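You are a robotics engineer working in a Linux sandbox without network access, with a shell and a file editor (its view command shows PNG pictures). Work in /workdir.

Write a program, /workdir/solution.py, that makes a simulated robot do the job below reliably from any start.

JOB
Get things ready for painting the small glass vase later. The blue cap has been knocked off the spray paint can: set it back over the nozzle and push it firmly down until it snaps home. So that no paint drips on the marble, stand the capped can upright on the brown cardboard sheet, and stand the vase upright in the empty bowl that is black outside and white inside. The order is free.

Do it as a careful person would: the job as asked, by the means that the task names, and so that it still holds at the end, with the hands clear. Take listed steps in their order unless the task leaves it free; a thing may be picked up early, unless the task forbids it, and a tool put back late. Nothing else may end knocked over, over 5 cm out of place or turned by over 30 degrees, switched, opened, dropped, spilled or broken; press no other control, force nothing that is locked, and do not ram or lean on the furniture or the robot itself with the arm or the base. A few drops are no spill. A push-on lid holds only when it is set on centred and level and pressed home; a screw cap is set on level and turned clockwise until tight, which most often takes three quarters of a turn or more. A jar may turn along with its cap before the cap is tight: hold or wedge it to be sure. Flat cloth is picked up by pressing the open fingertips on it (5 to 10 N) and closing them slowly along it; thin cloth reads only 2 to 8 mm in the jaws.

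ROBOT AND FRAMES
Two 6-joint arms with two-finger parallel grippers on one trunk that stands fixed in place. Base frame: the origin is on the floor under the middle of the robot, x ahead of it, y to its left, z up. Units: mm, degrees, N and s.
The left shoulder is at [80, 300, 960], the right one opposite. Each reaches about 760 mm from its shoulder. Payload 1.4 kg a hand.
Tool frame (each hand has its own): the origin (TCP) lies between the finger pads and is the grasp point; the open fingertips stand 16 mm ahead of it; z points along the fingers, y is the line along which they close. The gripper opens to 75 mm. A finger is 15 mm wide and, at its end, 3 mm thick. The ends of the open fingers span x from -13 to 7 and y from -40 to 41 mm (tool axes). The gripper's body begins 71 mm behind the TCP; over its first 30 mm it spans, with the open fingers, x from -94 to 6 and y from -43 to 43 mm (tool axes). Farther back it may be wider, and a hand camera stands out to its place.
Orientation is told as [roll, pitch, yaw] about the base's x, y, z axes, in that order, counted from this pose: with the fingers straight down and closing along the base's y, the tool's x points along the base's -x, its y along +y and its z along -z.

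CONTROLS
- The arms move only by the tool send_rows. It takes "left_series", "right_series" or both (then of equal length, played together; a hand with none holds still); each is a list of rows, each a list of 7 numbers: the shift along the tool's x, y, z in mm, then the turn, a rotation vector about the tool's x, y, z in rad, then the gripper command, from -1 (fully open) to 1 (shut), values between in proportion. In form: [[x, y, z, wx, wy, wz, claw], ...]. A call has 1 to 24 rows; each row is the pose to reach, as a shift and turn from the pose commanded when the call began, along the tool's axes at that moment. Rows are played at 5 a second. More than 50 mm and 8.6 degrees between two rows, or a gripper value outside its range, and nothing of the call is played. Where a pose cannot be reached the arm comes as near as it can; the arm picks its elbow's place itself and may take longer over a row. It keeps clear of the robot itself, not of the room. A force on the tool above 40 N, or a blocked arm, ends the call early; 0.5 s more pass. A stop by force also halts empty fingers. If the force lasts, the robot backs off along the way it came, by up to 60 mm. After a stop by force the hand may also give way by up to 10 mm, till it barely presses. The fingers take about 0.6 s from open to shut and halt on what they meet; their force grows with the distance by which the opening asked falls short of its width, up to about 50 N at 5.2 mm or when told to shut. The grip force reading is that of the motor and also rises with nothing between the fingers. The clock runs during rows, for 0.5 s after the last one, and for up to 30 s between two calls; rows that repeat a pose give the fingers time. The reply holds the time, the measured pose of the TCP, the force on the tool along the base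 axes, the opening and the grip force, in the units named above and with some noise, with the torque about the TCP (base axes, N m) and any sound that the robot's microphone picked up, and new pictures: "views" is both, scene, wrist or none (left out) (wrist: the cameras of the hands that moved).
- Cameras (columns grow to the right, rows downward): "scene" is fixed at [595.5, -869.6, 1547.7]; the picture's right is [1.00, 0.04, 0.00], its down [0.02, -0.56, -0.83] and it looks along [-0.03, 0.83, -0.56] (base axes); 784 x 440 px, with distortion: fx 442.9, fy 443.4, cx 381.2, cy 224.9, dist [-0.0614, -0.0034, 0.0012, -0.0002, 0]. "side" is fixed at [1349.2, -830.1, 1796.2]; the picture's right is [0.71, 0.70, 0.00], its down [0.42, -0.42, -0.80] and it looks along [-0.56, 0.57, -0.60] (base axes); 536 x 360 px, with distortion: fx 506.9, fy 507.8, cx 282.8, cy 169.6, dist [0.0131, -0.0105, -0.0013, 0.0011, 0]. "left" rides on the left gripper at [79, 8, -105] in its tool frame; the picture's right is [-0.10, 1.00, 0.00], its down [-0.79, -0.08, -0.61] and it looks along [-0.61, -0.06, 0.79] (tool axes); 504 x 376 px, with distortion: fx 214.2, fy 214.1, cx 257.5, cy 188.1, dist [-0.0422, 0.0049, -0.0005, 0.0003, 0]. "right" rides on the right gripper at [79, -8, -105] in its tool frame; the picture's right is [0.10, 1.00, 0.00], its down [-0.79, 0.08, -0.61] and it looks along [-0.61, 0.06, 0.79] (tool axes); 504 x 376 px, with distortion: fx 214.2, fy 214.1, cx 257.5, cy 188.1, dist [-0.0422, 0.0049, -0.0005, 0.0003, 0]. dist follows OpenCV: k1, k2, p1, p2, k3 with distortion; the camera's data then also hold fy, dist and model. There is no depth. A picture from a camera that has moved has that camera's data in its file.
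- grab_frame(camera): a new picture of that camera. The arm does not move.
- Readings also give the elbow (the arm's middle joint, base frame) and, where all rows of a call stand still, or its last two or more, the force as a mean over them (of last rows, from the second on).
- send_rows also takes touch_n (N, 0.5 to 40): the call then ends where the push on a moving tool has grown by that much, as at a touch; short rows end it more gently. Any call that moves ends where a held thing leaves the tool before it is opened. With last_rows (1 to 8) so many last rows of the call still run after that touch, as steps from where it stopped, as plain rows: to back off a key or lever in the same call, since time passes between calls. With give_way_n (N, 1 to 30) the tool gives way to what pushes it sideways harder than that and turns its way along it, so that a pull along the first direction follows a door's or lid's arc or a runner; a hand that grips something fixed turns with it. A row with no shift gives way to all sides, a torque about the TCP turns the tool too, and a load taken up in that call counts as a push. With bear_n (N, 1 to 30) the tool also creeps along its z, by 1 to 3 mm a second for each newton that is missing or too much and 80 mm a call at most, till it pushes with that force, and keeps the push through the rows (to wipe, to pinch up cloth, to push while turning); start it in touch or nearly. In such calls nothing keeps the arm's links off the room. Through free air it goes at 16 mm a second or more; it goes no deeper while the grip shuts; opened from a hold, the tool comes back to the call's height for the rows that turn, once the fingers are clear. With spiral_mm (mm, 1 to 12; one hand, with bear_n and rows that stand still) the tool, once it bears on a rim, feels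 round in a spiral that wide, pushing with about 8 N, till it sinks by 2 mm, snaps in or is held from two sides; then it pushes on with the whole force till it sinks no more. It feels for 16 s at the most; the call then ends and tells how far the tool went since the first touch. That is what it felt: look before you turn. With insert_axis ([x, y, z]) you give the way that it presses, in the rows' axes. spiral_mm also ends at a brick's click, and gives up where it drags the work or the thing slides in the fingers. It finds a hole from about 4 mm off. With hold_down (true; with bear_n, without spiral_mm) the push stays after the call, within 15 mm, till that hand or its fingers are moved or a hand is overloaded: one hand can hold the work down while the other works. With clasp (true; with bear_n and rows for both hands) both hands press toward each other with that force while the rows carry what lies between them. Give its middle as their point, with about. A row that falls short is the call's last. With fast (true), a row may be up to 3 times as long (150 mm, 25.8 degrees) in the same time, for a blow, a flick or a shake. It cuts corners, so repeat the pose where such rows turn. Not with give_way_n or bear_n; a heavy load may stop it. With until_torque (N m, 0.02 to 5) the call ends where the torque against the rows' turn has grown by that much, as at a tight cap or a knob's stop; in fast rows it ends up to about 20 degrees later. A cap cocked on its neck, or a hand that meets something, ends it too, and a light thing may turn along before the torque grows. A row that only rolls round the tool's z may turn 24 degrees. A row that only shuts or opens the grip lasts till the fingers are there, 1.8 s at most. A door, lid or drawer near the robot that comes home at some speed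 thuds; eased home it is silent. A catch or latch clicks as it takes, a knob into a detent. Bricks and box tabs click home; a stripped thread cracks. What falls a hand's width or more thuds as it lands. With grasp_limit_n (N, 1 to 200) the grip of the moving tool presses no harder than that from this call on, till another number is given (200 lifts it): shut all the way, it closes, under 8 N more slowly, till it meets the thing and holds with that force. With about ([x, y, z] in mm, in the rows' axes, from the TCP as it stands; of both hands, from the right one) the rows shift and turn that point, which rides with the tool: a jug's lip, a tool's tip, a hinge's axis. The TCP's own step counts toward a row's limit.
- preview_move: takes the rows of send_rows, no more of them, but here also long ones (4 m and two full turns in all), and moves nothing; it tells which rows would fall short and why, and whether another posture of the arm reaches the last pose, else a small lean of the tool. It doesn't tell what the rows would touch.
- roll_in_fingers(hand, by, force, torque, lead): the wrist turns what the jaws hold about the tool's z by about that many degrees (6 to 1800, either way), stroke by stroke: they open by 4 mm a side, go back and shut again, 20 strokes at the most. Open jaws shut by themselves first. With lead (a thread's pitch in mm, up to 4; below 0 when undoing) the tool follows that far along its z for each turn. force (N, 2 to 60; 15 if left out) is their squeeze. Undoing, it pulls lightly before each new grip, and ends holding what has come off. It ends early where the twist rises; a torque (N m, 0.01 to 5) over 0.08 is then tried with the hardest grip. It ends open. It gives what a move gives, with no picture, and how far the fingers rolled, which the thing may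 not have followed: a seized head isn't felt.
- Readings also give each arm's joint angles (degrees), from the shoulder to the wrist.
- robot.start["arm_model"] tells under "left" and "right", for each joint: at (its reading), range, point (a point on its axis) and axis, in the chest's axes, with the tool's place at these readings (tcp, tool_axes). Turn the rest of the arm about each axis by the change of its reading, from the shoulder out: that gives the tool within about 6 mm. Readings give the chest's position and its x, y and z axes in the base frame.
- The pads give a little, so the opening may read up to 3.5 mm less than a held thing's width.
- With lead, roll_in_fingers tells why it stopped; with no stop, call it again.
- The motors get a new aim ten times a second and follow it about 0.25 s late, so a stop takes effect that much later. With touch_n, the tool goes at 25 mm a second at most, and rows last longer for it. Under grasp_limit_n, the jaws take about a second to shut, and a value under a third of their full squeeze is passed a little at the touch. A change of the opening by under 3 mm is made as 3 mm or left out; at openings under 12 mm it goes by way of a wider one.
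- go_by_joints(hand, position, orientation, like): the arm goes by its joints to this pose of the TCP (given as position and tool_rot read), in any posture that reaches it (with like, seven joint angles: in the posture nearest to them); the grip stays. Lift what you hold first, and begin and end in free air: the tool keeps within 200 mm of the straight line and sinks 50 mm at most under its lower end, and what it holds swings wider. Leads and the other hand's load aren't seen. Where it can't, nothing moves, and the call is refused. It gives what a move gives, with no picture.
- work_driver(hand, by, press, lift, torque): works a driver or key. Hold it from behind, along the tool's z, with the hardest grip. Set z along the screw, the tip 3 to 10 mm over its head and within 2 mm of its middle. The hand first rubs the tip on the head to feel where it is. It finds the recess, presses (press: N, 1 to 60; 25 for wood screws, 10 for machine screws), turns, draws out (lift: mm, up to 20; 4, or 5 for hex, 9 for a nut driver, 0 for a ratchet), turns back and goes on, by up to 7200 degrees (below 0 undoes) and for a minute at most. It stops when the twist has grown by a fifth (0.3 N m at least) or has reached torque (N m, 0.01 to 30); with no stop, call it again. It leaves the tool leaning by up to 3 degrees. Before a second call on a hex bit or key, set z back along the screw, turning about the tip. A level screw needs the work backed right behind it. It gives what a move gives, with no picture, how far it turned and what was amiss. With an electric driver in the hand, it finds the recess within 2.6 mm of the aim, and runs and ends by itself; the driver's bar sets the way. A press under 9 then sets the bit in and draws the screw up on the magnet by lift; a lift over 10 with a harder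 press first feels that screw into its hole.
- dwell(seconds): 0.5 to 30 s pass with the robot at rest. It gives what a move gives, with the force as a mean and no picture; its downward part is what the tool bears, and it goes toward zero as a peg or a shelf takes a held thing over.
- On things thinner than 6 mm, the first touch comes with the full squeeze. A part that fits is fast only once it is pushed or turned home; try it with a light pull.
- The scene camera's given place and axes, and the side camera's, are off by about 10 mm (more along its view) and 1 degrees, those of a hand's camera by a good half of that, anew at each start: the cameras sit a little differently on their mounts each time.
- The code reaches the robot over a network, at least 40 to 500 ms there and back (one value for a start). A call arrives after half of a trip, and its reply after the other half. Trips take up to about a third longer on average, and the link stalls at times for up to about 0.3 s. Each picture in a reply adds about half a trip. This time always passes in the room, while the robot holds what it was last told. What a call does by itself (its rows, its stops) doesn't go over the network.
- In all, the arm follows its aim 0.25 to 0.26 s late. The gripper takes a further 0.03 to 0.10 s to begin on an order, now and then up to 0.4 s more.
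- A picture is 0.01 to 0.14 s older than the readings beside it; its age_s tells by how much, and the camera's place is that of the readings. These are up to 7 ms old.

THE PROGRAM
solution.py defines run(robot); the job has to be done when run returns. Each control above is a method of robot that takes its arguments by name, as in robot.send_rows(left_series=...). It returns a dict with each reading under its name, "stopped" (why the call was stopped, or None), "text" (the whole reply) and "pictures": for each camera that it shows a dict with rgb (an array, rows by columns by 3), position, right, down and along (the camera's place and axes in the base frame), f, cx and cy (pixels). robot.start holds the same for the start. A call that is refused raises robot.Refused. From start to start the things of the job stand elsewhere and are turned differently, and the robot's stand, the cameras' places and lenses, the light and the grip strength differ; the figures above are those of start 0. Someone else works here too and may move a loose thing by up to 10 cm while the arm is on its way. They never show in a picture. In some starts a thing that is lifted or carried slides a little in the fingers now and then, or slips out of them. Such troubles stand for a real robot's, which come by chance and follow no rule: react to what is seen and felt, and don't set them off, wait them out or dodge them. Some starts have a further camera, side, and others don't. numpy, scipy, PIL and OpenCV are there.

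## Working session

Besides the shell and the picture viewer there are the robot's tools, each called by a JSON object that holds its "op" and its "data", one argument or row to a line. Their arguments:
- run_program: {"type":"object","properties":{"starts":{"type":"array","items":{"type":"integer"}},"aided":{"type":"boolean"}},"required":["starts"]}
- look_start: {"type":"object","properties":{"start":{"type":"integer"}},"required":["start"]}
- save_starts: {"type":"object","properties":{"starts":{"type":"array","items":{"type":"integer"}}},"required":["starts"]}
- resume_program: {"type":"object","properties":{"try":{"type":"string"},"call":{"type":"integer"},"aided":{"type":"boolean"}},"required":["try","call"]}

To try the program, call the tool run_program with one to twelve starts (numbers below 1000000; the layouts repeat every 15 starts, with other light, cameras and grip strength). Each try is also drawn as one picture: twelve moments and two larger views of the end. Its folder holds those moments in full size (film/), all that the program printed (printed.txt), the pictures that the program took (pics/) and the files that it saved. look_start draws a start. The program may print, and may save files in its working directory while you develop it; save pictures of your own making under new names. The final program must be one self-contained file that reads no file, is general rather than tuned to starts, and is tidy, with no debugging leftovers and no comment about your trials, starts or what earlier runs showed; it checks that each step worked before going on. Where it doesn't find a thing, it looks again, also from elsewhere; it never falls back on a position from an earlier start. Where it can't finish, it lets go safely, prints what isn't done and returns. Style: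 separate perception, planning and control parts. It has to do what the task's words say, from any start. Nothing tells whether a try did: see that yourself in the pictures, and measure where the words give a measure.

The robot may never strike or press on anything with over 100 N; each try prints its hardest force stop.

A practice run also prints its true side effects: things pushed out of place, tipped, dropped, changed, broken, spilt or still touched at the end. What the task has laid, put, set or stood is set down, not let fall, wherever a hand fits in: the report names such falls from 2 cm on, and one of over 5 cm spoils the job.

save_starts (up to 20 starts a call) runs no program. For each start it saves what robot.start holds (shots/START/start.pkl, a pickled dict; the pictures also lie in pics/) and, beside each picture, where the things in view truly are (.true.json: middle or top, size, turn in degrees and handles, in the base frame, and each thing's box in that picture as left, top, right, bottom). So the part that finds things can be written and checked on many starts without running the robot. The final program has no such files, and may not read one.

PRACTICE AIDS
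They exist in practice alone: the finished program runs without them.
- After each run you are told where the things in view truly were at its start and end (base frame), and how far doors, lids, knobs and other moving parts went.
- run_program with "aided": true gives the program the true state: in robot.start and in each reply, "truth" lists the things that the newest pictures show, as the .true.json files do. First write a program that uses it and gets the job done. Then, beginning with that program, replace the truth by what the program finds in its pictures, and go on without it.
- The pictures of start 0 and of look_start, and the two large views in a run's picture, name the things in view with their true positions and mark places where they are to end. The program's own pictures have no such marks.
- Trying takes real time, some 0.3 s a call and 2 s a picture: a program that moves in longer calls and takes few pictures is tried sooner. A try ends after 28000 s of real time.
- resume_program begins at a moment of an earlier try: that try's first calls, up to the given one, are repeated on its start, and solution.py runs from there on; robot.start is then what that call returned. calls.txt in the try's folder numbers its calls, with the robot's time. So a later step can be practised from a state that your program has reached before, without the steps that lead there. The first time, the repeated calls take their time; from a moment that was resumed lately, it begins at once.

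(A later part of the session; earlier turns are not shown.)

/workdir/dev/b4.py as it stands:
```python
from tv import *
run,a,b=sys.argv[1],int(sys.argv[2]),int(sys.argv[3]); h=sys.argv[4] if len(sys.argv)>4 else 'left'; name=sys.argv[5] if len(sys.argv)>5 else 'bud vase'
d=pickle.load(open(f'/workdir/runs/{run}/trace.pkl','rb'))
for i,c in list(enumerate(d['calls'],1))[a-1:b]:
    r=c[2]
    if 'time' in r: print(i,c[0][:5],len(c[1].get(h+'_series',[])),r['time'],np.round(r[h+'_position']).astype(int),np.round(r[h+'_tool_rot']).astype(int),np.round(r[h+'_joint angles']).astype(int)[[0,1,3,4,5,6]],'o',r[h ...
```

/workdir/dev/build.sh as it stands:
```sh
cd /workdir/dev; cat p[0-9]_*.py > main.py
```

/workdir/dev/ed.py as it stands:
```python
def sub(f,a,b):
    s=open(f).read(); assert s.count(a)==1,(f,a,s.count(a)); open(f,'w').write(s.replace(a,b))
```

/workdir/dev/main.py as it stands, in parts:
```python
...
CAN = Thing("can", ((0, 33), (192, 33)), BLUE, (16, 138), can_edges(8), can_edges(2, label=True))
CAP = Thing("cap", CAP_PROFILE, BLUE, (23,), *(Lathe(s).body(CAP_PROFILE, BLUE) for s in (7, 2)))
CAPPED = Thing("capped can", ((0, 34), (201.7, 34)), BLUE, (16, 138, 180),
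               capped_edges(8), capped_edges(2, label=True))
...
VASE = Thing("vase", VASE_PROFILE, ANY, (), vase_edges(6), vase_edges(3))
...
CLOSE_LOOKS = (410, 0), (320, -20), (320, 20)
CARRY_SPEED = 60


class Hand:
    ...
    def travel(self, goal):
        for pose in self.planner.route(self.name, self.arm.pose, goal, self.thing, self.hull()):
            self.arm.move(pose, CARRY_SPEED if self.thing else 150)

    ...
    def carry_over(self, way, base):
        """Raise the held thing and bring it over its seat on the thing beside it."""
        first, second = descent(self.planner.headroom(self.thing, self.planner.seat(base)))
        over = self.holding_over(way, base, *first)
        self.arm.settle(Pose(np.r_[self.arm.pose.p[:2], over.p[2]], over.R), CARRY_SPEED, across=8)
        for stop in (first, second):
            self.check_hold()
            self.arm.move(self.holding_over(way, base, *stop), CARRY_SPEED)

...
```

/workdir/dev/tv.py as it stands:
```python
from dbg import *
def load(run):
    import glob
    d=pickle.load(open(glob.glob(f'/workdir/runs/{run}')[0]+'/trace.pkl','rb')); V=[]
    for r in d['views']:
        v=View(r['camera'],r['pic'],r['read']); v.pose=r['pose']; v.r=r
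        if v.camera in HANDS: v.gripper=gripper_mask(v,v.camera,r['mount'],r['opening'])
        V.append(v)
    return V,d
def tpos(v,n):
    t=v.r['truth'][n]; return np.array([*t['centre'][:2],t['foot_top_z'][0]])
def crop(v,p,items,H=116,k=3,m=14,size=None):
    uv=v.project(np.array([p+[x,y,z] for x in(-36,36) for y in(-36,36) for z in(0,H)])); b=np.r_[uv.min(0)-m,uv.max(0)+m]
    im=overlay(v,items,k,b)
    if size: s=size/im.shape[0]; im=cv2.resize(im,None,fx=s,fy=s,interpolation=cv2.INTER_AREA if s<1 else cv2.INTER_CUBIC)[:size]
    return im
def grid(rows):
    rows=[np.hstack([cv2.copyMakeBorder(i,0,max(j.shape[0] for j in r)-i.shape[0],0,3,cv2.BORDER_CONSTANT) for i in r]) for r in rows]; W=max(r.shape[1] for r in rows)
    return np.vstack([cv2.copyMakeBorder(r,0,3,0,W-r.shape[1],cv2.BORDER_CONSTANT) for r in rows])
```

{"op": "run_program", "data": {
  "starts": [74,75,76,77,78,79,80,81,82,83,84,85],
  "aided": true
}}

```text
start 74: the program ran to its end; ended at 316 s after 199 calls; force stops 0; side effects: none; picture: runs/050_start74/film.png
truly, at the start (base frame, mm): spray paint can middle [605.0, -62.0, 998.0], turned -27.0 degrees; spray card top [581.0, -315.0, 913.0], turned -179.0 degrees; bud vase middle [431.0, 201.0, 968.0], turned 1.0 degrees; cereal bowl middle [653.0, 143.0, 944.0], turned -81.0 degrees; scrap cardboard sheet middle [581.0, -315.0, 912.0], turned -179.0 degrees; lid middle [520.0, 30.0, 933.0], turned -90.0 degrees; top tool unit drawer middle [649.0, -517.0, 771.0], slid to 0.0 (shut 0.0, open 475.0); potting scoop middle [550.0, -650.0, 931.0], turned 0.0 degrees; spray button middle [605.0, -62.0, 1096.0], slid to -0.0 (shut 0.0, open 3.0); left pot cupboard door middle [452.0, 431.0, 484.0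], turned to 0.0 degrees (shut 0.0, open 108.0)
truly, at the end (base frame, mm): spray paint can middle [581.0, -309.0, 1002.0], turned -51.0 degrees; spray card top [581.0, -315.0, 913.0], turned -179.0 degrees; bud vase middle [650.0, 135.0, 976.0], turned 24.0 degrees; cereal bowl middle [653.0, 143.0, 944.0], turned -81.0 degrees; lid middle [581.0, -309.0, 1091.0], turned -128.0 degrees; scrap cardboard sheet middle [581.0, -315.0, 912.0], turned -179.0 degrees
truly, parts that move: top tool unit drawer slides from 0 (shut) to 475 (open) mm: 0 at the start, 0 to 0 on the way, 0 at the end; spray button slides from 0 (shut) to 3 (open) mm: -0 at the start, -0 to -0 on the way, -0 at the end; left pot cupboard door turns from 0 (shut) to 108 (open) degrees: 0 at the start, 0 to 0 on the way, 0 at the end; kitchen scale tare button slides from 0 (shut) to 2 (open) mm: -0 at the start, -0 to -0 on the way, -0 at the end
>> 127 ['heard: snap']
Done.

start 75: the program ran to its end; ended at 343 s after 212 calls; force stops 0; side effects: none; picture: runs/050_start75/film.png
truly, at the start (base frame, mm): spray paint can middle [724.0, -92.0, 998.0], turned 108.0 degrees; spray card top [655.0, -349.0, 913.0], turned -175.0 degrees; bud vase middle [530.0, 47.0, 968.0], turned 87.0 degrees; cereal bowl middle [770.0, 229.0, 944.0], turned 3.0 degrees; scrap cardboard sheet middle [655.0, -349.0, 912.0], turned -175.0 degrees; lid middle [620.0, -20.0, 933.0], turned -90.0 degrees; left pot cupboard door middle [552.0, 381.0, 484.0], turned to 0.0 degrees (shut 0.0, open 108.0); spray button middle [724.0, -92.0, 1096.0], slid to -0.0 (shut 0.0, open 3.0)
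truly, at the end (base frame, mm): spray paint can middle [610.0, -328.0, 1002.0], turned 88.0 degrees; spray card top [655.0, -349.0, 913.0], turned -175.0 degrees; bud vase middle [767.0, 221.0, 976.0], turned 109.0 degrees; cereal bowl middle [770.0, 229.0, 944.0], turned 3.0 degrees; lid middle [610.0, -328.0, 1091.0], turned -134.0 degrees; scrap cardboard sheet middle [655.0, -349.0, 912.0], turned -175.0 degrees
truly, parts that move: left pot cupboard door turns from 0 (shut) to 108 (open) degrees: 0 at the start, 0 to 0 on the way, 0 at the end; spray button slides from 0 (shut) to 3 (open) mm: -0 at the start, -0 to -0 on the way, -0 at the end; top tool unit drawer slides from 0 (shut) to 475 (open) mm: 0 at the start, 0 to 0 on the way, 0 at the end; kitchen scale tare button slides from 0 (shut) to 2 (open) mm: -0 at the start, -0 to -0 on the way, -0 at the end
>> 132 ['heard: snap']
Done.

start 76: the program ran to its end; ended at 304 s after 198 calls; force stops 0; side effects: none; picture: runs/050_start76/film.png
truly, at the start (base frame, mm): spray paint can middle [493.0, -118.0, 998.0], turned 122.0 degrees; spray card top [645.0, -345.0, 913.0], turned 0.0 degrees; bud vase middle [488.0, 81.0, 968.0], turned -139.0 degrees; cereal bowl middle [696.0, 52.0, 944.0], turned 177.0 degrees; scrap cardboard sheet middle [645.0, -345.0, 912.0], turned 0.0 degrees; spray button middle [493.0, -118.0, 1096.0], slid to -0.0 (shut 0.0, open 3.0); lid middle [570.0, -20.0, 933.0], turned -90.0 degrees; top tool unit drawer middle [699.0, -567.0, 771.0], slid to 0.0 (shut 0.0, open 475.0); left pot cupboard door middle [502.0, 381.0, 484.0], turned to 0.0 degrees (shut 0.0, open 108.0); potting scoop middle [600.0, -700.0, 931.0], turned 0.0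 degrees
truly, at the end (base frame, mm): spray paint can middle [605.0, -322.0, 1002.0], turned 96.0 degrees; spray card top [645.0, -345.0, 913.0], turned 0.0 degrees; bud vase middle [689.0, 49.0, 976.0], turned -133.0 degrees; cereal bowl middle [696.0, 52.0, 944.0], turned 177.0 degrees; lid middle [605.0, -322.0, 1091.0], turned -121.0 degrees; scrap cardboard sheet middle [645.0, -345.0, 912.0], turned 0.0 degrees
truly, parts that move: spray button slides from 0 (shut) to 3 (open) mm: -0 at the start, -0 to -0 on the way, -0 at the end; top tool unit drawer slides from 0 (shut) to 475 (open) mm: 0 at the start, 0 to 0 on the way, 0 at the end; left pot cupboard door turns from 0 (shut) to 108 (open) degrees: 0 at the start, 0 to 0 on the way, 0 at the end; kitchen scale tare button slides from 0 (shut) to 2 (open) mm: -0 at the start, -0 to -0 on the way, -0 at the end
>> 126 ['heard: snap']
Done.

start 77: the program ran to its end; ended at 303 s after 199 calls; force stops 0; side effects: none; picture: runs/050_start77/film.png
truly, at the start (base frame, mm): spray paint can middle [604.0, -118.0, 998.0], turned 162.0 degrees; spray card top [602.0, -376.0, 913.0], turned -179.0 degrees; bud vase middle [523.0, 183.0, 968.0], turned -102.0 degrees; cereal bowl middle [685.0, 194.0, 944.0], turned 51.0 degrees; scrap cardboard sheet middle [602.0, -376.0, 912.0], turned -179.0 degrees; lid middle [570.0, -20.0, 933.0], turned -90.0 degrees; spray button middle [604.0, -118.0, 1096.0], slid to -0.0 (shut 0.0, open 3.0); left pot cupboard door middle [502.0, 381.0, 484.0], turned to 0.0 degrees (shut 0.0, open 108.0)
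truly, at the end (base frame, mm): spray paint can middle [607.0, -368.0, 1002.0], turned 136.0 degrees; spray card top [602.0, -376.0, 913.0], turned -179.0 degrees; bud vase middle [679.0, 190.0, 976.0], turned -98.0 degrees; cereal bowl middle [685.0, 194.0, 944.0], turned 51.0 degrees; lid middle [607.0, -368.0, 1091.0], turned -127.0 degrees; scrap cardboard sheet middle [602.0, -376.0, 912.0], turned -179.0 degrees
truly, parts that move: spray button slides from 0 (shut) to 3 (open) mm: -0 at the start, -0 to -0 on the way, -0 at the end; left pot cupboard door turns from 0 (shut) to 108 (open) degrees: 0 at the start, 0 to 0 on the way, 0 at the end; top tool unit drawer slides from 0 (shut) to 475 (open) mm: 0 at the start, 0 to 0 on the way, 0 at the end; kitchen scale tare button slides from 0 (shut) to 2 (open) mm: -0 at the start, -0 to -0 on the way, -0 at the end
>> 128 ['heard: snap']
Done.

start 78: the program ran to its end; ended at 379 s after 248 calls; force stops 0; side effects: none; picture: runs/050_start78/film.png
truly, at the start (base frame, mm): spray paint can middle [624.0, -171.0, 998.0], turned -75.0 degrees; spray card top [702.0, -400.0, 913.0], turned -3.0 degrees; bud vase middle [564.0, 101.0, 968.0], turned -87.0 degrees; cereal bowl middle [723.0, 60.0, 944.0], turned -90.0 degrees; scrap cardboard sheet middle [702.0, -400.0, 912.0], turned -3.0 degrees; lid middle [620.0, -70.0, 933.0], turned -90.0 degrees; spray button middle [624.0, -171.0, 1096.0], slid to -0.0 (shut 0.0, open 3.0); left pot cupboard door middle [552.0, 331.0, 484.0], turned to 0.0 degrees (shut 0.0, open 108.0)
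truly, at the end (base frame, mm): spray paint can middle [701.0, -398.0, 1002.0], turned -97.0 degrees; spray card top [702.0, -400.0, 913.0], turned -3.0 degrees; bud vase middle [714.0, 57.0, 976.0], turned -86.0 degrees; cereal bowl middle [723.0, 60.0, 944.0], turned -90.0 degrees; lid middle [701.0, -398.0, 1091.0], turned -114.0 degrees; scrap cardboard sheet middle [702.0, -400.0, 912.0], turned -3.0 degrees
truly, parts that move: spray button slides from 0 (shut) to 3 (open) mm: -0 at the start, -0 to -0 on the way, -0 at the end; left pot cupboard door turns from 0 (shut) to 108 (open) degrees: 0 at the start, 0 to 0 on the way, 0 at the end; top tool unit drawer slides from 0 (shut) to 475 (open) mm: 0 at the start, 0 to 0 on the way, 0 at the end; kitchen scale tare button slides from 0 (shut) to 2 (open) mm: -0 at the start, -0 to -0 on the way, -0 at the end
>> 135 ['heard: snap']
Done.

start 79: the program ran to its end; ended at 297 s after 198 calls; force stops 0; side effects: none; picture: runs/050_start79/film.png
truly, at the start (base frame, mm): spray paint can middle [531.0, -155.0, 998.0], turned -101.0 degrees; spray card top [545.0, -345.0, 913.0], turned 0.0 degrees; bud vase middle [561.0, 76.0, 968.0], turned 90.0 degrees; cereal bowl middle [548.0, 254.0, 944.0], turned 147.0 degrees; scrap cardboard sheet middle [545.0, -345.0, 912.0], turned 0.0 degrees; lid middle [470.0, -20.0, 933.0], turned -90.0 degrees; spray button middle [531.0, -155.0, 1096.0], slid to -0.0 (shut 0.0, open 3.0); left pot cupboard door middle [402.0, 381.0, 484.0], turned to 0.0 degrees (shut 0.0, open 108.0)
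truly, at the end (base frame, mm): spray paint can middle [546.0, -344.0, 1002.0], turned -123.0 degrees; spray card top [545.0, -345.0, 913.0], turned 0.0 degrees; bud vase middle [550.0, 249.0, 976.0], turned 109.0 degrees; cereal bowl middle [548.0, 254.0, 944.0], turned 147.0 degrees; lid middle [546.0, -344.0, 1091.0], turned -130.0 degrees; scrap cardboard sheet middle [545.0, -345.0, 912.0], turned 0.0 degrees; clay plant pot middle [730.0, 400.0, 969.0], turned -90.0 degrees
truly, parts that move: spray button slides from 0 (shut) to 3 (open) mm: -0 at the start, -0 to -0 on the way, -0 at the end; left pot cupboard door turns from 0 (shut) to 108 (open) degrees: 0 at the start, 0 to 0 on the way, 0 at the end; top tool unit drawer slides from 0 (shut) to 475 (open) mm: 0 at the start, 0 to 0 on the way, 0 at the end; kitchen scale tare button slides from 0 (shut) to 2 (open) mm: -0 at the start, -0 to -0 on the way, -0 at the end
>> 128 ['heard: snap']
Done.

start 80: the program ran to its end; ended at 498 s after 297 calls; force stops 0; side effects: none; picture: runs/050_start80/film.png
truly, at the start (base frame, mm): spray paint can middle [505.0, -114.0, 998.0], turned -135.0 degrees; spray card top [645.0, -345.0, 913.0], turned 0.0 degrees; bud vase middle [520.0, 191.0, 968.0], turned -61.0 degrees; cereal bowl middle [671.0, 164.0, 944.0], turned -83.0 degrees; scrap cardboard sheet middle [645.0, -345.0, 912.0], turned 0.0 degrees; spray button middle [505.0, -114.0, 1096.0], slid to -0.0 (shut 0.0, open 3.0); lid middle [570.0, -20.0, 933.0], turned -90.0 degrees; top tool unit drawer middle [699.0, -567.0, 771.0], slid to 0.0 (shut 0.0, open 475.0); left pot cupboard door middle [502.0, 381.0, 484.0], turned to 0.0 degrees (shut 0.0, open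 108.0); potting scoop middle [600.0, -700.0, 931.0], turned 0.0 degrees
truly, at the end (base frame, mm): spray paint can middle [605.0, -330.0, 1002.0], turned -160.0 degrees; spray card top [645.0, -345.0, 913.0], turned 0.0 degrees; bud vase middle [672.0, 158.0, 976.0], turned -60.0 degrees; cereal bowl middle [671.0, 164.0, 944.0], turned -83.0 degrees; lid middle [605.0, -330.0, 1091.0], turned -119.0 degrees; scrap cardboard sheet middle [645.0, -345.0, 912.0], turned 0.0 degrees
truly, parts that move: spray button slides from 0 (shut) to 3 (open) mm: -0 at the start, -0 to -0 on the way, -0 at the end; top tool unit drawer slides from 0 (shut) to 475 (open) mm: 0 at the start, 0 to 0 on the way, 0 at the end; left pot cupboard door turns from 0 (shut) to 108 (open) degrees: 0 at the start, 0 to 0 on the way, 0 at the end; kitchen scale tare button slides from 0 (shut) to 2 (open) mm: -0 at the start, -0 to -0 on the way, -0 at the end
>> 127 ['heard: snap']
Setback: the vase is not where it was
>> 205 ['stopped in row 9 (left hand): the held thing left the tool; the commanded pose is now the measured one']
Setback: stopped in row 9 (left hand): the held thing left the tool; the commanded pose is now the measured one
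Done.

start 81: the program ran to its end; ended at 378 s after 199 calls; force stops 0; side effects: none; picture: runs/050_start81/film.png
truly, at the start (base frame, mm): spray paint can middle [549.0, -117.0, 998.0], turned 16.0 degrees; spray card top [595.0, -345.0, 913.0], turned 0.0 degrees; bud vase middle [633.0, 61.0, 968.0], turned 123.0 degrees; cereal bowl middle [561.0, 250.0, 944.0], turned 158.0 degrees; scrap cardboard sheet middle [595.0, -345.0, 912.0], turned 0.0 degrees; lid middle [520.0, -20.0, 933.0], turned -90.0 degrees; spray button middle [549.0, -117.0, 1096.0], slid to -0.0 (shut 0.0, open 3.0); left pot cupboard door middle [452.0, 381.0, 484.0], turned to 0.0 degrees (shut 0.0, open 108.0)
truly, at the end (base frame, mm): spray paint can middle [593.0, -342.0, 1002.0], turned -9.0 degrees; spray card top [595.0, -345.0, 913.0], turned 0.0 degrees; bud vase middle [564.0, 244.0, 976.0], turned 140.0 degrees; cereal bowl middle [561.0, 250.0, 944.0], turned 158.0 degrees; lid middle [593.0, -342.0, 1091.0], turned -126.0 degrees; scrap cardboard sheet middle [595.0, -345.0, 912.0], turned 0.0 degrees
truly, parts that move: spray button slides from 0 (shut) to 3 (open) mm: -0 at the start, -0 to -0 on the way, -0 at the end; left pot cupboard door turns from 0 (shut) to 108 (open) degrees: 0 at the start, 0 to 0 on the way, 0 at the end; top tool unit drawer slides from 0 (shut) to 475 (open) mm: 0 at the start, 0 to 0 on the way, 0 at the end; kitchen scale tare button slides from 0 (shut) to 2 (open) mm: -0 at the start, -0 to -0 on the way, -0 at the end
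>> 127 ['heard: snap']
Done.

start 82: the program ran to its end; ended at 455 s after 282 calls; force stops 0; side effects: none; picture: runs/050_start82/film.png
truly, at the start (base frame, mm): spray paint can middle [558.0, -64.0, 998.0], turned 59.0 degrees; spray card top [713.0, -317.0, 913.0], turned -178.0 degrees; bud vase middle [534.0, 220.0, 968.0], turned -135.0 degrees; cereal bowl middle [711.0, 260.0, 944.0], turned 36.0 degrees; scrap cardboard sheet middle [713.0, -317.0, 912.0], turned -178.0 degrees; spray button middle [558.0, -64.0, 1096.0], slid to -0.0 (shut 0.0, open 3.0); lid middle [620.0, 30.0, 933.0], turned -90.0 degrees; potting scoop middle [650.0, -650.0, 931.0], turned 0.0 degrees; top tool unit drawer middle [749.0, -517.0, 771.0], slid to 0.0 (shut 0.0, open 475.0)
truly, at the end (base frame, mm): spray paint can middle [709.0, -313.0, 1002.0], turned 32.0 degrees; spray card top [713.0, -317.0, 913.0], turned -178.0 degrees; bud vase middle [708.0, 252.0, 976.0], turned -126.0 degrees; cereal bowl middle [711.0, 260.0, 944.0], turned 36.0 degrees; lid middle [709.0, -313.0, 1091.0], turned -123.0 degrees; scrap cardboard sheet middle [713.0, -317.0, 912.0], turned -178.0 degrees
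truly, parts that move: spray button slides from 0 (shut) to 3 (open) mm: -0 at the start, -0 to -0 on the way, -0 at the end; top tool unit drawer slides from 0 (shut) to 475 (open) mm: 0 at the start, 0 to 0 on the way, 0 at the end; kitchen scale tare button slides from 0 (shut) to 2 (open) mm: -0 at the start, -0 to -0 on the way, -0 at the end
>> 128 ['heard: snap']
Setback: the vase is not where it was
Done.

start 83: the program ran to its end; ended at 341 s after 206 calls; force stops 0; side effects: none; picture: runs/050_start83/film.png
truly, at the start (base frame, mm): spray paint can middle [550.0, -112.0, 998.0], turned 153.0 degrees; spray card top [648.0, -348.0, 913.0], turned 178.0 degrees; bud vase middle [596.0, 207.0, 968.0], turned 88.0 degrees; cereal bowl middle [751.0, 143.0, 944.0], turned 123.0 degrees; scrap cardboard sheet middle [648.0, -348.0, 912.0], turned 178.0 degrees; spray button middle [550.0, -112.0, 1096.0], slid to -0.0 (shut 0.0, open 3.0); lid middle [620.0, -20.0, 933.0], turned -90.0 degrees; left pot cupboard door middle [552.0, 381.0, 484.0], turned to 0.0 degrees (shut 0.0, open 108.0)
truly, at the end (base frame, mm): spray paint can middle [619.0, -343.0, 1002.0], turned 127.0 degrees; spray card top [648.0, -348.0, 913.0], turned 178.0 degrees; bud vase middle [745.0, 140.0, 976.0], turned 85.0 degrees; cereal bowl middle [751.0, 143.0, 944.0], turned 123.0 degrees; lid middle [619.0, -343.0, 1091.0], turned -121.0 degrees; scrap cardboard sheet middle [648.0, -348.0, 912.0], turned 178.0 degrees
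truly, parts that move: spray button slides from 0 (shut) to 3 (open) mm: -0 at the start, -0 to -0 on the way, -0 at the end; left pot cupboard door turns from 0 (shut) to 108 (open) degrees: 0 at the start, 0 to 0 on the way, 0 at the end; top tool unit drawer slides from 0 (shut) to 475 (open) mm: 0 at the start, 0 to 0 on the way, 0 at the end; kitchen scale tare button slides from 0 (shut) to 2 (open) mm: -0 at the start, -0 to -0 on the way, -0 at the end
>> 57 ['stopped in row 3 (right hand): the arm was blocked; the commanded pose is now the measured one']
Setback: stopped in row 3 (right hand): the arm was blocked; the commanded pose is now the measured one
>> 131 ['heard: snap']
Done.

start 84: the program ran to its end; ended at 331 s after 202 calls; force stops 0; side effects: none; picture: runs/050_start84/film.png
truly, at the start (base frame, mm): spray paint can middle [617.0, -141.0, 998.0], turned 25.0 degrees; spray card top [575.0, -385.0, 913.0], turned 87.0 degrees; bud vase middle [496.0, 183.0, 968.0], turned 9.0 degrees; cereal bowl middle [710.0, 104.0, 944.0], turned 164.0 degrees; scrap cardboard sheet middle [575.0, -385.0, 912.0], turned 87.0 degrees; lid middle [570.0, -20.0, 933.0], turned -90.0 degrees; spray button middle [617.0, -141.0, 1096.0], slid to -0.0 (shut 0.0, open 3.0); left pot cupboard door middle [502.0, 381.0, 484.0], turned to 0.0 degrees (shut 0.0, open 108.0)
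truly, at the end (base frame, mm): spray paint can middle [576.0, -380.0, 1002.0], turned 0.0 degrees; spray card top [575.0, -385.0, 913.0], turned 87.0 degrees; bud vase middle [668.0, 179.0, 976.0], turned 23.0 degrees; cereal bowl middle [670.0, 184.0, 944.0], turned 164.0 degrees; lid middle [576.0, -380.0, 1091.0], turned -128.0 degrees; scrap cardboard sheet middle [575.0, -385.0, 912.0], turned 87.0 degrees
truly, parts that move: spray button slides from 0 (shut) to 3 (open) mm: -0 at the start, -0 to -0 on the way, -0 at the end; left pot cupboard door turns from 0 (shut) to 108 (open) degrees: 0 at the start, 0 to 0 on the way, 0 at the end; top tool unit drawer slides from 0 (shut) to 475 (open) mm: 0 at the start, 0 to 0 on the way, 0 at the end; kitchen scale tare button slides from 0 (shut) to 2 (open) mm: -0 at the start, -0 to -0 on the way, -0 at the end
>> 127 ['heard: snap']
Done.

start 85: the program ran to its end; ended at 316 s after 197 calls; force stops 0; side effects: none; picture: runs/050_start85/film.png
truly, at the start (base frame, mm): spray paint can middle [669.0, -108.0, 998.0], turned -70.0 degrees; spray card top [645.0, -345.0, 913.0], turned 0.0 degrees; bud vase middle [558.0, 185.0, 968.0], turned 149.0 degrees; cereal bowl middle [709.0, 83.0, 944.0], turned -84.0 degrees; scrap cardboard sheet middle [645.0, -345.0, 912.0], turned 0.0 degrees; lid middle [570.0, -20.0, 933.0], turned -90.0 degrees; spray button middle [669.0, -108.0, 1096.0], slid to -0.0 (shut 0.0, open 3.0); top tool unit drawer middle [699.0, -567.0, 771.0], slid to 0.0 (shut 0.0, open 475.0); left pot cupboard door middle [502.0, 381.0, 484.0], turned to 0.0 degrees (shut 0.0, open 108.0); potting scoop middle [600.0, -700.0, 931.0], turned 0.0 degrees
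truly, at the end (base frame, mm): spray paint can middle [618.0, -338.0, 1002.0], turned -91.0 degrees; spray card top [645.0, -345.0, 913.0], turned 0.0 degrees; bud vase middle [702.0, 79.0, 976.0], turned 143.0 degrees; cereal bowl middle [709.0, 83.0, 944.0], turned -84.0 degrees; lid middle [618.0, -338.0, 1091.0], turned -123.0 degrees; scrap cardboard sheet middle [645.0, -345.0, 912.0], turned 0.0 degrees
truly, parts that move: spray button slides from 0 (shut) to 3 (open) mm: -0 at the start, -0 to -0 on the way, -0 at the end; top tool unit drawer slides from 0 (shut) to 475 (open) mm: 0 at the start, 0 to 0 on the way, 0 at the end; left pot cupboard door turns from 0 (shut) to 108 (open) degrees: 0 at the start, 0 to 0 on the way, 0 at the end; kitchen scale tare button slides from 0 (shut) to 2 (open) mm: -0 at the start, -0 to -0 on the way, -0 at the end
>> 125 ['heard: snap']
Done.
```

```bash
cd /workdir/dev; grep -B14 -A8 "PRINT Setback" ../runs/050_start83/trace.txt | cut -c1-170; python3 b4.py 050_start83 49 62 right 'spray paint can' | cut -c1-200; grep -B3 -A3 "sight bowl" ../runs/050_start84/trace.txt | cut -c1-120 | head -20
```

```text
 bring_can_in_reach  [call 32 t 41.7 cpu 50]
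 move  can [ 615.  -353.4  914.6] [call 32 t 41.7 cpu 50]
 fetch  can [ 615.  -353.4  914.6] [call 32 t 41.7 cpu 50]
   fetch right can right p70 a21 r0 s0 [call 32 t 41.7 cpu 51]
    v8 ri sight can 0.97 [ 549.3 -120.   911.4] T 550,-112,910 /0 
    v9 ri sight can 0.97 [ 549.6 -121.   911.6] T 550,-112,910 /0 
    v10 ri sight can 0.96 [ 550.8 -121.8  912.6] T 550,-112,910 /0 
    v11 ri sight can 0.92 [ 551.1 -121.9  912.8] T 550,-112,910 /0 
    v12 ri sight can 0.81 [ 551.  -122.5  913.2] T 550,-112,910 /0 
    lifted w 4.0 fr [1.3 5.3 6.1 6.6 1.4 1.6]
    v13 in_hand can sup 0.77 [ 550.1 -123.3  936.3] lean [0.8 0.3] [-0.3 -0.1  0.1] o 65.0 T 550,-112,929 /1
   carry_to right [ 615.  -353.4  914.6] [call 53 t 100.0 cpu 52]
    v14 in_hand can sup 0.81 [ 614.2 -353.8  942. ] lean [0.4 0.1] [-0.2  0.  -0. ] o 65.0 T 617,-343,937 /0
   >> 57 109.4 ['stopped in row 3 (right hand): the arm was blocked; the commanded pose is now the measured one']
PRINT Setback: stopped in row 3 (right hand): the arm was blocked; the commanded pose is now the measured one
   put_back right [call 59 t 112.0 cpu 52]
   carry_to right [ 614.  -354.2  911.4] [call 60 t 113.5 cpu 52]
    v15 in_hand can sup 0.81 [ 612.9 -353.9  933.9] lean [0.4 0.1] [ 0.7 -0.2  0.5] o 65.0 T 616,-343,927 /1
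   set_down right  80 [call 64 t 118.0 cpu 52]
    push 1.5 [-0.6  0.6 -2. ]
    push 0.0 [0.2 0.8 0.3]
    released can: T 619,-343,913 /0; cap: T 620,-20,910 /0; vase: T 596,207,910 /0;
 bring_can_in_reach  [call 71 t 132.3 cpu 53]
50 send_ 8 96.9 [ 541 -109 1054] [ 15 -75   6] [ 22   7 112 -14  91   4] o 65.0 40.8  [([550, -112, 999], 0)]
51 send_ 6 98.8 [ 541 -108 1076] [ 14 -74   6] [ 22   6 107  -8  91   4] o 65.0 40.5  [([549, -112, 1017], 1)]
52 dwell 0 100.0 [ 542 -109 1077] [ 14 -74   6] [ 22   6 107  -8  91   4] o 65.0 40.5  [([550, -112, 1018], 1)]
54 send_ 22 105.8 [ 611 -345 1082] [ 14 -75 -19] [-5 13 98 -7 90  4] o 65.0 39.9  [([617, -343, 1025], 0)]
55 dwell 0 107.0 [ 611 -345 1082] [ 14 -75 -19] [-5 13 98 -7 90  4] o 65.0 40.1  [([617, -343, 1025], 0)]
57 send_ 3 109.4 [ 607 -344 1058] [ 11 -73 -17] [ -5  14 100  -8  90   4] o 65.0 40.6 stopped in row 3 ( [([611, -342, 1003], 2)]
58 dwell 0 111.1 [ 607 -344 1058] [ 11 -73 -17] [ -5  14 100  -8  90   4] o 65.0 40.5  [([612, -342, 1003], 2)]
59 go_by 0 112.0 [ 607 -343 1060] [ 11 -73 -17] [ -5  14 100  -8  90   4] o 65.0 40.3  [([612, -342, 1003], 2)]
60 send_ 4 113.5 [ 608 -343 1072] [ 11 -72 -16] [-5 14 97 -3 90  4] o 65.0 40.6  [([611, -342, 1015], 3)]
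61 send_ 3 114.9 [ 610 -346 1074] [ 14 -75 -20] [-5 14 99 -8 91  4] o 65.0 40.5  [([616, -343, 1016], 1)]
62 dwell 0 116.1 [ 610 -346 1074] [ 14 -75 -20] [-5 14 99 -8 91  4] o 65.0 41.1  [([616, -343, 1016], 1)]
    v33 ri sight capped can 0.98 [ 575.4 -380.9  910. ] T 576,-380,913 /0 
 vase_is_in_bowl  [call 137 t 228.9 cpu 58]
 glance  bowl [call 137 t 228.9 cpu 58]
    v34 le sight bowl 0.91 [668.4 182.9 907.8] T 670,184,910 /0 
 stand_vase_in_bowl  [call 141 t 234.4 cpu 58]
 fetch  vase [668.4 182.9 915.8] [call 141 t 234.4 cpu 58]
   fetch left vase left p66 a-27 r0 s0 [call 141 t 234.4 cpu 58]
--
   carry_beside left bowl [call 164 t 269.2 cpu 66]
    staging [ 500.  182. 1036.] [ 586.   84. 1028.] aside [-85. -98.]
 confirm  bowl <main.Hand object at [call 165 t 275.9 cpu 66]
    v41 sc sight bowl 1.00 [663.8 184.2 908.7] T 670,184,910 /0 
   carry_over left left p65 a-11 r0 s0 bowl [call 166 t 275.9 cpu 66]
    v42 in_hand vase sup 0.59 [585.1  83.8 992.7] lean [-0.1  0.1] [0. 0. 0.] o 37.6 T 583,81,986 /1
    v43 in_hand vase sup 0.58 [644.6 186.9 995.8] lean [-0.9  0.3] [0. 0. 0.] o 37.6 T 641,183,989 /1
 confirm  bowl <main.Hand object at [call 175 t 293.2 cpu 71]
    v44 sc sight bowl 0.88 [663.8 184.1 908.7] T 670,184,910 /0 
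   set_down left  [call 178 t 296.1 cpu 72]
    push 1.5 [-0.1 -1.2 -0.4]
    push 0.0 [ 0.1 -0.5  0.4]
```

```bash
cd /workdir/dev; cat sl.py; python3 sl.py 2>&1 | cut -c1-200 | tail -50
```

```text
import pickle,glob,sys,numpy as np
for f in sorted(glob.glob('/workdir/runs/*/trace.pkl')):
    run=f.split('/')[3]
    if len(sys.argv)>1 and run[:3] not in sys.argv[1:]: continue
    if 'left the tool' not in open(f.replace('pkl','txt')).read(): continue
    C=pickle.load(open(f,'rb'))['calls']
    for i,c in enumerate(C):
        r=c[2]
        if 'left the tool' in (r.get('stopped') or ''):
            h='left' if 'left hand' in r['stopped'] else 'right'
            prev=[x[2] for x in C[:i] if 'time' in x[2]][-1]
            p=np.array(prev[h+'_position'])
            ts=[t for t in prev.get('truth',[]) if t['name'] in('lid','bud vase','spray paint can')]
            if not ts: print(run,i+1,'?'); continue
            t0=min(ts,key=lambda t:np.linalg.norm(np.array(t['centre'])-p))
            aft=[[(np.array(t['centre']).astype(int).tolist(),t['tilt']) for t in x[2].get('truth',[]) if t['name']==t0['name']] for x in C[i:i+6] if 'time' in x[2]]
            print(run,i+1,t0['name'],'tcp',p.round().astype(int),'->',np.round(r[h+'_position']).astype(int),'rot',np.round(r[h+'_tool_rot']).astype(int),'o',prev[h+'_opening'],r[h+'_opening'],'\n    was',np.array(t0['centre']).astype(int),t0['tilt'],'then',[a[0] for a in aft if a][:5:2])
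029_start2 185 bud vase tcp [575 300 982] -> [561 271 983] rot [  0 -25  48] o 36.7 5.6 
    was [552 251 956] 70 then [([564, 232, 940], 100), ([564, 232, 940], 100), ([564, 232, 940], 100)]
029_start2 250 bud vase tcp [572 282 963] -> [570 263 974] rot [ -5 -25  60] o 36.4 23.4 
    was [561 229 947] 83 then [([568, 208, 944], 91), ([569, 215, 940], 100), ([569, 215, 940], 100)]
029_start2 321 bud vase tcp [566 207 980] -> [565 207 971] rot [  5 -27 -78] o 36.9 6.0 
    was [564 149 957] 69 then [([556, 154, 940], 100), ([556, 154, 940], 100), ([556, 154, 940], 100)]
029_start2 551 bud vase tcp [523  97 997] -> [ 531   92 1065] rot [  8 -67 -56] o 38.9 26.2 
    was [553  62 963] 54 then [([508, 96, 968], 0), ([508, 96, 968], 0), ([508, 96, 968], 0)]
030_start12 194 bud vase tcp [554 369 982] -> [556 367 996] rot [ -6 -24  73] o 39.2 13.7 
    was [561 345 966] 41 then [([605, 435, 940], 100), ([605, 435, 940], 100), ([605, 435, 940], 100)]
030_start12 368 bud vase tcp [ 538  312 1021] -> [ 540  313 1026] rot [  0 -27  48] o 37.8 21.8 
    was [520 315 965] 43 then [([582, 343, 940], 100), ([582, 343, 940], 100), ([582, 343, 940], 100)]
030_start2 158 bud vase tcp [ 582  317 1004] -> [ 579  292 1033] rot [-21 -11 100] o 37.4 36.5 
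    was [579 272 963] 54 then [([567, 340, 941], 100), ([557, 347, 940], 100), ([557, 347, 940], 100)]
030_start2 243 bud vase tcp [ 567  375 1029] -> [ 573  344 1054] rot [-23 -18  98] o 38.5 24.8 
    was [568 358 971] 20 then [([569, 380, 968], 0), ([569, 380, 968], 0), ([569, 380, 968], 0)]
030_start7 205 bud vase tcp [ 548  444 1017] -> [ 552  414 1028] rot [-11 -31  83] o 39.0 37.5 
    was [534 415 968] 36 then [([537, 400, 971], 19), ([538, 401, 971], 19), ([528, 310, 996], 20)]
031_start27 86 lid tcp [476 -12 951] -> [476 -13 978] rot [ -1 -52  35] o 60.0 45.5 
    was [470 -19 933] 0 then [([462, -22, 933], 0), ([461, -30, 933], 0), ([461, -29, 933], 0)]
031_start33 53 spray paint can tcp [ 624 -171 1059] -> [ 631 -234 1110] rot [ -4 -80  10] o 65.5 24.3 
    was [ 623 -171 1017] 1 then [([624, -208, 1004], 13), ([624, -210, 1004], 14), ([622, -187, 999], 0)]
031_start33 102 lid tcp [624 -66 974] -> [ 624  -68 1104] rot [ -2 -60  12] o 60.2 30.4 
    was [620 -70 955] 1 then [([786, -229, 935], 4), ([786, -229, 935], 4), ([786, -229, 935], 4)]
031_start35 54 spray paint can tcp [ 511 -114 1023] -> [ 519 -111 1090] rot [ -9 -75  32] o 65.3 55.4 
    was [ 505 -114  999] 0 then [([504, -117, 999], 0), ([504, -116, 999], 0), ([504, -117, 998], 0)]
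034_start33 298 bud vase tcp [ 579   99 1029] -> [ 676  164 1043] rot [ 36 -82 -56] o 38.2 10.7 
    was [567 100 999] 1 then [([644, 152, 968], 0), ([644, 152, 968], 0), ([644, 152, 968], 0)]
037_start42 50 spray paint can tcp [ 598  -75 1036] -> [ 603  -72 1111] rot [ -4 -79  26] o 65.3 20.7 
    was [596 -76 998] 0 then [([592, -78, 999], 0), ([592, -78, 999], 0), ([592, -78, 998], 0)]
037_start42 97 spray paint can tcp [ 594  -74 1038] -> [ 602  -72 1110] rot [ -3 -79  25] o 65.3 30.3 
    was [592 -78 999] 0 then [([590, -79, 998], 0), ([590, -79, 999], 0), ([590, -79, 998], 0)]
037_start42 146 spray paint can tcp [ 592  -76 1037] -> [ 599  -74 1110] rot [ -3 -79  25] o 65.3 36.0 
    was [590 -79 999] 0 then [([589, -80, 998], 0), ([589, -80, 999], 0), ([589, -80, 998], 0)]
037_start42 197 spray paint can tcp [ 590  -78 1036] -> [ 597  -76 1105] rot [ -3 -78  26] o 65.3 40.5 
    was [589 -80 998] 0 then [([588, -80, 998], 0), ([588, -80, 999], 0), ([587, -80, 998], 0)]
037_start48 165 bud vase tcp [575 101 997] -> [ 579  100 1038] rot [ 24 -79 -47] o 38.3 27.7 
    was [564 101 968] 0 then [([570, 100, 968], 0), ([570, 100, 968], 0), ([570, 100, 968], 0)]
048_start53 54 spray paint can tcp [ 542 -109 1078] -> [ 587 -221 1123] rot [ 33 -82 -25] o 65.0 8.7 
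    was [ 549 -113 1019] 1 then [([573, -225, 1002], 0), ([573, -225, 1002], 0), ([573, -225, 1002], 0)]
048_start58 227 bud vase tcp [ 548  132 1037] -> [ 623   85 1046] rot [ -2 -73  -9] o 37.9 18.4 
    was [544 136 994] 1 then [([591, 107, 968], 0), ([591, 107, 968], 0), ([591, 107, 968], 0)]
049_start64 161 bud vase tcp [ 564   70 1048] -> [ 506  127 1050] rot [ -9 -70   4] o 37.8 18.3 
    was [563  75 998] 1 then [([504, 130, 968], 0), ([504, 130, 968], 0), ([504, 130, 968], 0)]
049_start67 55 spray paint can tcp [ 571  -70 1032] -> [ 594 -177 1078] rot [ 13 -72   0] o 65.3 46.0 
    was [ 558  -64 1021] 1 then [([569, -153, 1004], 3), ([571, -159, 1005], 6), ([568, -144, 1000], 4)]
049_start69 51 spray paint can tcp [ 619 -140 1035] -> [ 624 -138 1105] rot [ -8 -78  24] o 65.0 30.8 
    was [ 617 -141  999] 0 then [([614, -140, 998], 0), ([614, -141, 999], 0), ([614, -141, 998], 0)]
050_start80 205 bud vase tcp [ 537  128 1036] -> [ 590   70 1045] rot [ -6 -68  -8] o 37.4 11.2 
    was [ 529  129 1000] 1 then [([557, 96, 968], 0), ([557, 96, 968], 0), ([557, 96, 968], 0)]
```

```bash
cd /workdir/dev; cat > e1.py <<'EOF'
from ed import sub
sub('p5_job.py','''CARRY_SPEED = 60
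''','''SPEEDS = {None: 150, CAP: 60, VASE: 60, CAN: 40, CAPPED: 40}  # of a hand, by what it carries
''')
sub('p5_job.py','''CARRY_SPEED if self.thing else 150)''','''SPEEDS[self.thing])''')
sub('p5_job.py','''over.R), CARRY_SPEED, across=8)''','''over.R), SPEEDS[self.thing], across=8)''')
sub('p5_job.py','''*stop), CARRY_SPEED)''','''*stop), SPEEDS[self.thing])''')
EOF
python3 e1.py; sh build.sh; grep -n CARRY_SPEED main.py; python3 -c "import main"; cp y2.py ../solution.py
```

```text
(no output)
```

{"op": "run_program", "data": {
  "starts": [2,7,10,12,14,5],
  "aided": true
}}

```text
start 2: the program ran to its end; ended at 482 s after 266 calls; force stops 0; side effects: none; picture: runs/051_start2/film.png
truly, at the start (base frame, mm): spray paint can middle [604.0, -118.0, 998.0], turned 162.0 degrees; spray card top [602.0, -376.0, 913.0], turned -179.0 degrees; bud vase middle [523.0, 183.0, 968.0], turned -102.0 degrees; cereal bowl middle [685.0, 194.0, 944.0], turned 51.0 degrees; scrap cardboard sheet middle [602.0, -376.0, 912.0], turned -179.0 degrees; lid middle [570.0, -20.0, 933.0], turned -90.0 degrees; spray button middle [604.0, -118.0, 1096.0], slid to -0.0 (shut 0.0, open 3.0); left pot cupboard door middle [502.0, 381.0, 484.0], turned to 0.0 degrees (shut 0.0, open 108.0)
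truly, at the end (base frame, mm): spray paint can middle [604.0, -118.0, 998.0], turned 162.0 degrees; spray card top [602.0, -376.0, 913.0], turned -179.0 degrees; bud vase middle [682.0, 190.0, 976.0], turned -51.0 degrees; cereal bowl middle [685.0, 194.0, 944.0], turned 51.0 degrees; spray button middle [604.0, -118.0, 1096.0], slid to -0.0 (shut 0.0, open 3.0); scrap cardboard sheet middle [602.0, -376.0, 912.0], turned -179.0 degrees; lid middle [570.0, -20.0, 933.0], turned -90.0 degrees
truly, parts that move: spray button slides from 0 (shut) to 3 (open) mm: -0 at the start, -0 to -0 on the way, -0 at the end; left pot cupboard door turns from 0 (shut) to 108 (open) degrees: 0 at the start, 0 to 0 on the way, 0 at the end
topple at [559. 167. 912.] rel 100
result True

start 7: the program ran to its end; ended at 687 s after 370 calls; force stops 0; side effects: none; picture: runs/051_start7/film.png
truly, at the start (base frame, mm): spray paint can middle [558.0, -64.0, 998.0], turned 59.0 degrees; spray card top [713.0, -317.0, 913.0], turned -178.0 degrees; bud vase middle [534.0, 220.0, 968.0], turned -135.0 degrees; cereal bowl middle [711.0, 260.0, 944.0], turned 36.0 degrees; scrap cardboard sheet middle [713.0, -317.0, 912.0], turned -178.0 degrees; spray button middle [558.0, -64.0, 1096.0], slid to -0.0 (shut 0.0, open 3.0); lid middle [620.0, 30.0, 933.0], turned -90.0 degrees; potting scoop middle [650.0, -650.0, 931.0], turned 0.0 degrees; top tool unit drawer middle [749.0, -517.0, 771.0], slid to 0.0 (shut 0.0, open 475.0)
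truly, at the end (base frame, mm): spray paint can middle [558.0, -64.0, 998.0], turned 59.0 degrees; spray card top [713.0, -317.0, 913.0], turned -178.0 degrees; bud vase middle [710.0, 257.0, 976.0], turned 107.0 degrees; cereal bowl middle [711.0, 260.0, 944.0], turned 36.0 degrees; spray button middle [558.0, -64.0, 1096.0], slid to -0.0 (shut 0.0, open 3.0); scrap cardboard sheet middle [713.0, -317.0, 912.0], turned -178.0 degrees; lid middle [620.0, 30.0, 933.0], turned -90.0 degrees
truly, parts that move: spray button slides from 0 (shut) to 3 (open) mm: -0 at the start, -0 to -0 on the way, -0 at the end; top tool unit drawer slides from 0 (shut) to 475 (open) mm: 0 at the start, 0 to 0 on the way, 0 at the end
topple at [577. 198. 909.] rel -26
Setback: the vase is not where it was
Setback: the vase is not where it was
result True

start 10: the program ran to its end; ended at 487 s after 268 calls; force stops 0; side effects: none; picture: runs/051_start10/film.png
truly, at the start (base frame, mm): spray paint can middle [669.0, -108.0, 998.0], turned -70.0 degrees; spray card top [645.0, -345.0, 913.0], turned 0.0 degrees; bud vase middle [558.0, 185.0, 968.0], turned 149.0 degrees; cereal bowl middle [709.0, 83.0, 944.0], turned -84.0 degrees; scrap cardboard sheet middle [645.0, -345.0, 912.0], turned 0.0 degrees; lid middle [570.0, -20.0, 933.0], turned -90.0 degrees; spray button middle [669.0, -108.0, 1096.0], slid to -0.0 (shut 0.0, open 3.0); top tool unit drawer middle [699.0, -567.0, 771.0], slid to 0.0 (shut 0.0, open 475.0); left pot cupboard door middle [502.0, 381.0, 484.0], turned to 0.0 degrees (shut 0.0, open 108.0); potting scoop middle [600.0, -700.0, 931.0], turned 0.0 degrees
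truly, at the end (base frame, mm): spray paint can middle [669.0, -108.0, 998.0], turned -70.0 degrees; spray card top [645.0, -345.0, 913.0], turned 0.0 degrees; bud vase middle [702.0, 76.0, 976.0], turned 87.0 degrees; cereal bowl middle [709.0, 83.0, 944.0], turned -84.0 degrees; spray button middle [669.0, -108.0, 1096.0], slid to -0.0 (shut 0.0, open 3.0); scrap cardboard sheet middle [645.0, -345.0, 912.0], turned 0.0 degrees; lid middle [570.0, -20.0, 933.0], turned -90.0 degrees
truly, parts that move: spray button slides from 0 (shut) to 3 (open) mm: -0 at the start, -0 to -0 on the way, -0 at the end; top tool unit drawer slides from 0 (shut) to 475 (open) mm: 0 at the start, 0 to 0 on the way, 0 at the end; left pot cupboard door turns from 0 (shut) to 108 (open) degrees: 0 at the start, 0 to 0 on the way, 0 at the end
topple at [609. 177. 909.] rel 73
result True

start 12: the program ran to its end; ended at 446 s after 229 calls; force stops 0; side effects: none; picture: runs/051_start12/film.png
truly, at the start (base frame, mm): spray paint can middle [596.0, -76.0, 998.0], turned -160.0 degrees; spray card top [545.0, -345.0, 913.0], turned 0.0 degrees; bud vase middle [437.0, 223.0, 968.0], turned -169.0 degrees; cereal bowl middle [617.0, 157.0, 944.0], turned 51.0 degrees; scrap cardboard sheet middle [545.0, -345.0, 912.0], turned 0.0 degrees; lid middle [470.0, -20.0, 933.0], turned -90.0 degrees; spray button middle [596.0, -76.0, 1096.0], slid to -0.0 (shut 0.0, open 3.0); left pot cupboard door middle [402.0, 381.0, 484.0], turned to 0.0 degrees (shut 0.0, open 108.0); clay plant pot middle [730.0, 400.0, 969.0], turned -90.0 degrees
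truly, at the end (base frame, mm): spray paint can middle [596.0, -76.0, 998.0], turned -160.0 degrees; spray card top [545.0, -345.0, 913.0], turned 0.0 degrees; bud vase middle [623.0, 153.0, 976.0], turned 118.0 degrees; cereal bowl middle [617.0, 157.0, 944.0], turned 51.0 degrees; scrap cardboard sheet middle [545.0, -345.0, 912.0], turned 0.0 degrees; spray button middle [596.0, -76.0, 1096.0], slid to -0.0 (shut 0.0, open 3.0); lid middle [470.0, -20.0, 933.0], turned -90.0 degrees; clay plant pot middle [730.0, 400.0, 969.0], turned -90.0 degrees
truly, parts that move: spray button slides from 0 (shut) to 3 (open) mm: -0 at the start, -0 to -0 on the way, -0 at the end; left pot cupboard door turns from 0 (shut) to 108 (open) degrees: 0 at the start, 0 to 0 on the way, 0 at the end
topple at [454. 234. 909.] rel 71
result True

start 14: the program ran to its end; ended at 414 s after 218 calls; force stops 0; side effects: none; picture: runs/051_start14/film.png
truly, at the start (base frame, mm): spray paint can middle [605.0, -62.0, 998.0], turned -27.0 degrees; spray card top [581.0, -315.0, 913.0], turned -179.0 degrees; bud vase middle [431.0, 201.0, 968.0], turned 1.0 degrees; cereal bowl middle [653.0, 143.0, 944.0], turned -81.0 degrees; scrap cardboard sheet middle [581.0, -315.0, 912.0], turned -179.0 degrees; lid middle [520.0, 30.0, 933.0], turned -90.0 degrees; top tool unit drawer middle [649.0, -517.0, 771.0], slid to 0.0 (shut 0.0, open 475.0); potting scoop middle [550.0, -650.0, 931.0], turned 0.0 degrees; spray button middle [605.0, -62.0, 1096.0], slid to -0.0 (shut 0.0, open 3.0); left pot cupboard door middle [452.0, 431.0, 484.0], turned to 0.0 degrees (shut 0.0, open 108.0)
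truly, at the end (base frame, mm): spray paint can middle [605.0, -62.0, 998.0], turned -27.0 degrees; spray card top [581.0, -315.0, 913.0], turned -179.0 degrees; bud vase middle [652.0, 140.0, 976.0], turned -55.0 degrees; cereal bowl middle [653.0, 143.0, 944.0], turned -81.0 degrees; scrap cardboard sheet middle [581.0, -315.0, 912.0], turned -179.0 degrees; spray button middle [605.0, -62.0, 1096.0], slid to -0.0 (shut 0.0, open 3.0); lid middle [520.0, 30.0, 933.0], turned -90.0 degrees
truly, parts that move: top tool unit drawer slides from 0 (shut) to 475 (open) mm: 0 at the start, 0 to 0 on the way, 0 at the end; spray button slides from 0 (shut) to 3 (open) mm: -0 at the start, -0 to -0 on the way, -0 at the end; left pot cupboard door turns from 0 (shut) to 108 (open) degrees: 0 at the start, 0 to 0 on the way, 0 at the end
topple at [502. 206. 908.] rel 60
result True

start 5: the program ran to its end; ended at 465 s after 272 calls; force stops 0; side effects: none; picture: runs/051_start5/film.png
truly, at the start (base frame, mm): spray paint can middle [505.0, -114.0, 998.0], turned -135.0 degrees; spray card top [645.0, -345.0, 913.0], turned 0.0 degrees; bud vase middle [520.0, 191.0, 968.0], turned -61.0 degrees; cereal bowl middle [671.0, 164.0, 944.0], turned -83.0 degrees; scrap cardboard sheet middle [645.0, -345.0, 912.0], turned 0.0 degrees; spray button middle [505.0, -114.0, 1096.0], slid to -0.0 (shut 0.0, open 3.0); lid middle [570.0, -20.0, 933.0], turned -90.0 degrees; top tool unit drawer middle [699.0, -567.0, 771.0], slid to 0.0 (shut 0.0, open 475.0); left pot cupboard door middle [502.0, 381.0, 484.0], turned to 0.0 degrees (shut 0.0, open 108.0); potting scoop middle [600.0, -700.0, 931.0], turned 0.0 degrees
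truly, at the end (base frame, mm): spray paint can middle [505.0, -114.0, 998.0], turned -135.0 degrees; spray card top [645.0, -345.0, 913.0], turned 0.0 degrees; bud vase middle [670.0, 156.0, 976.0], turned 32.0 degrees; cereal bowl middle [671.0, 164.0, 944.0], turned -83.0 degrees; spray button middle [505.0, -114.0, 1096.0], slid to -0.0 (shut 0.0, open 3.0); scrap cardboard sheet middle [645.0, -345.0, 912.0], turned 0.0 degrees; lid middle [570.0, -20.0, 933.0], turned -90.0 degrees
truly, parts that move: spray button slides from 0 (shut) to 3 (open) mm: -0 at the start, -0 to -0 on the way, -0 at the end; top tool unit drawer slides from 0 (shut) to 475 (open) mm: 0 at the start, 0 to 0 on the way, 0 at the end; left pot cupboard door turns from 0 (shut) to 108 (open) degrees: 0 at the start, 0 to 0 on the way, 0 at the end
topple at [517. 220. 910.] rel -76
Setback: the vase is not where it was
result True
```

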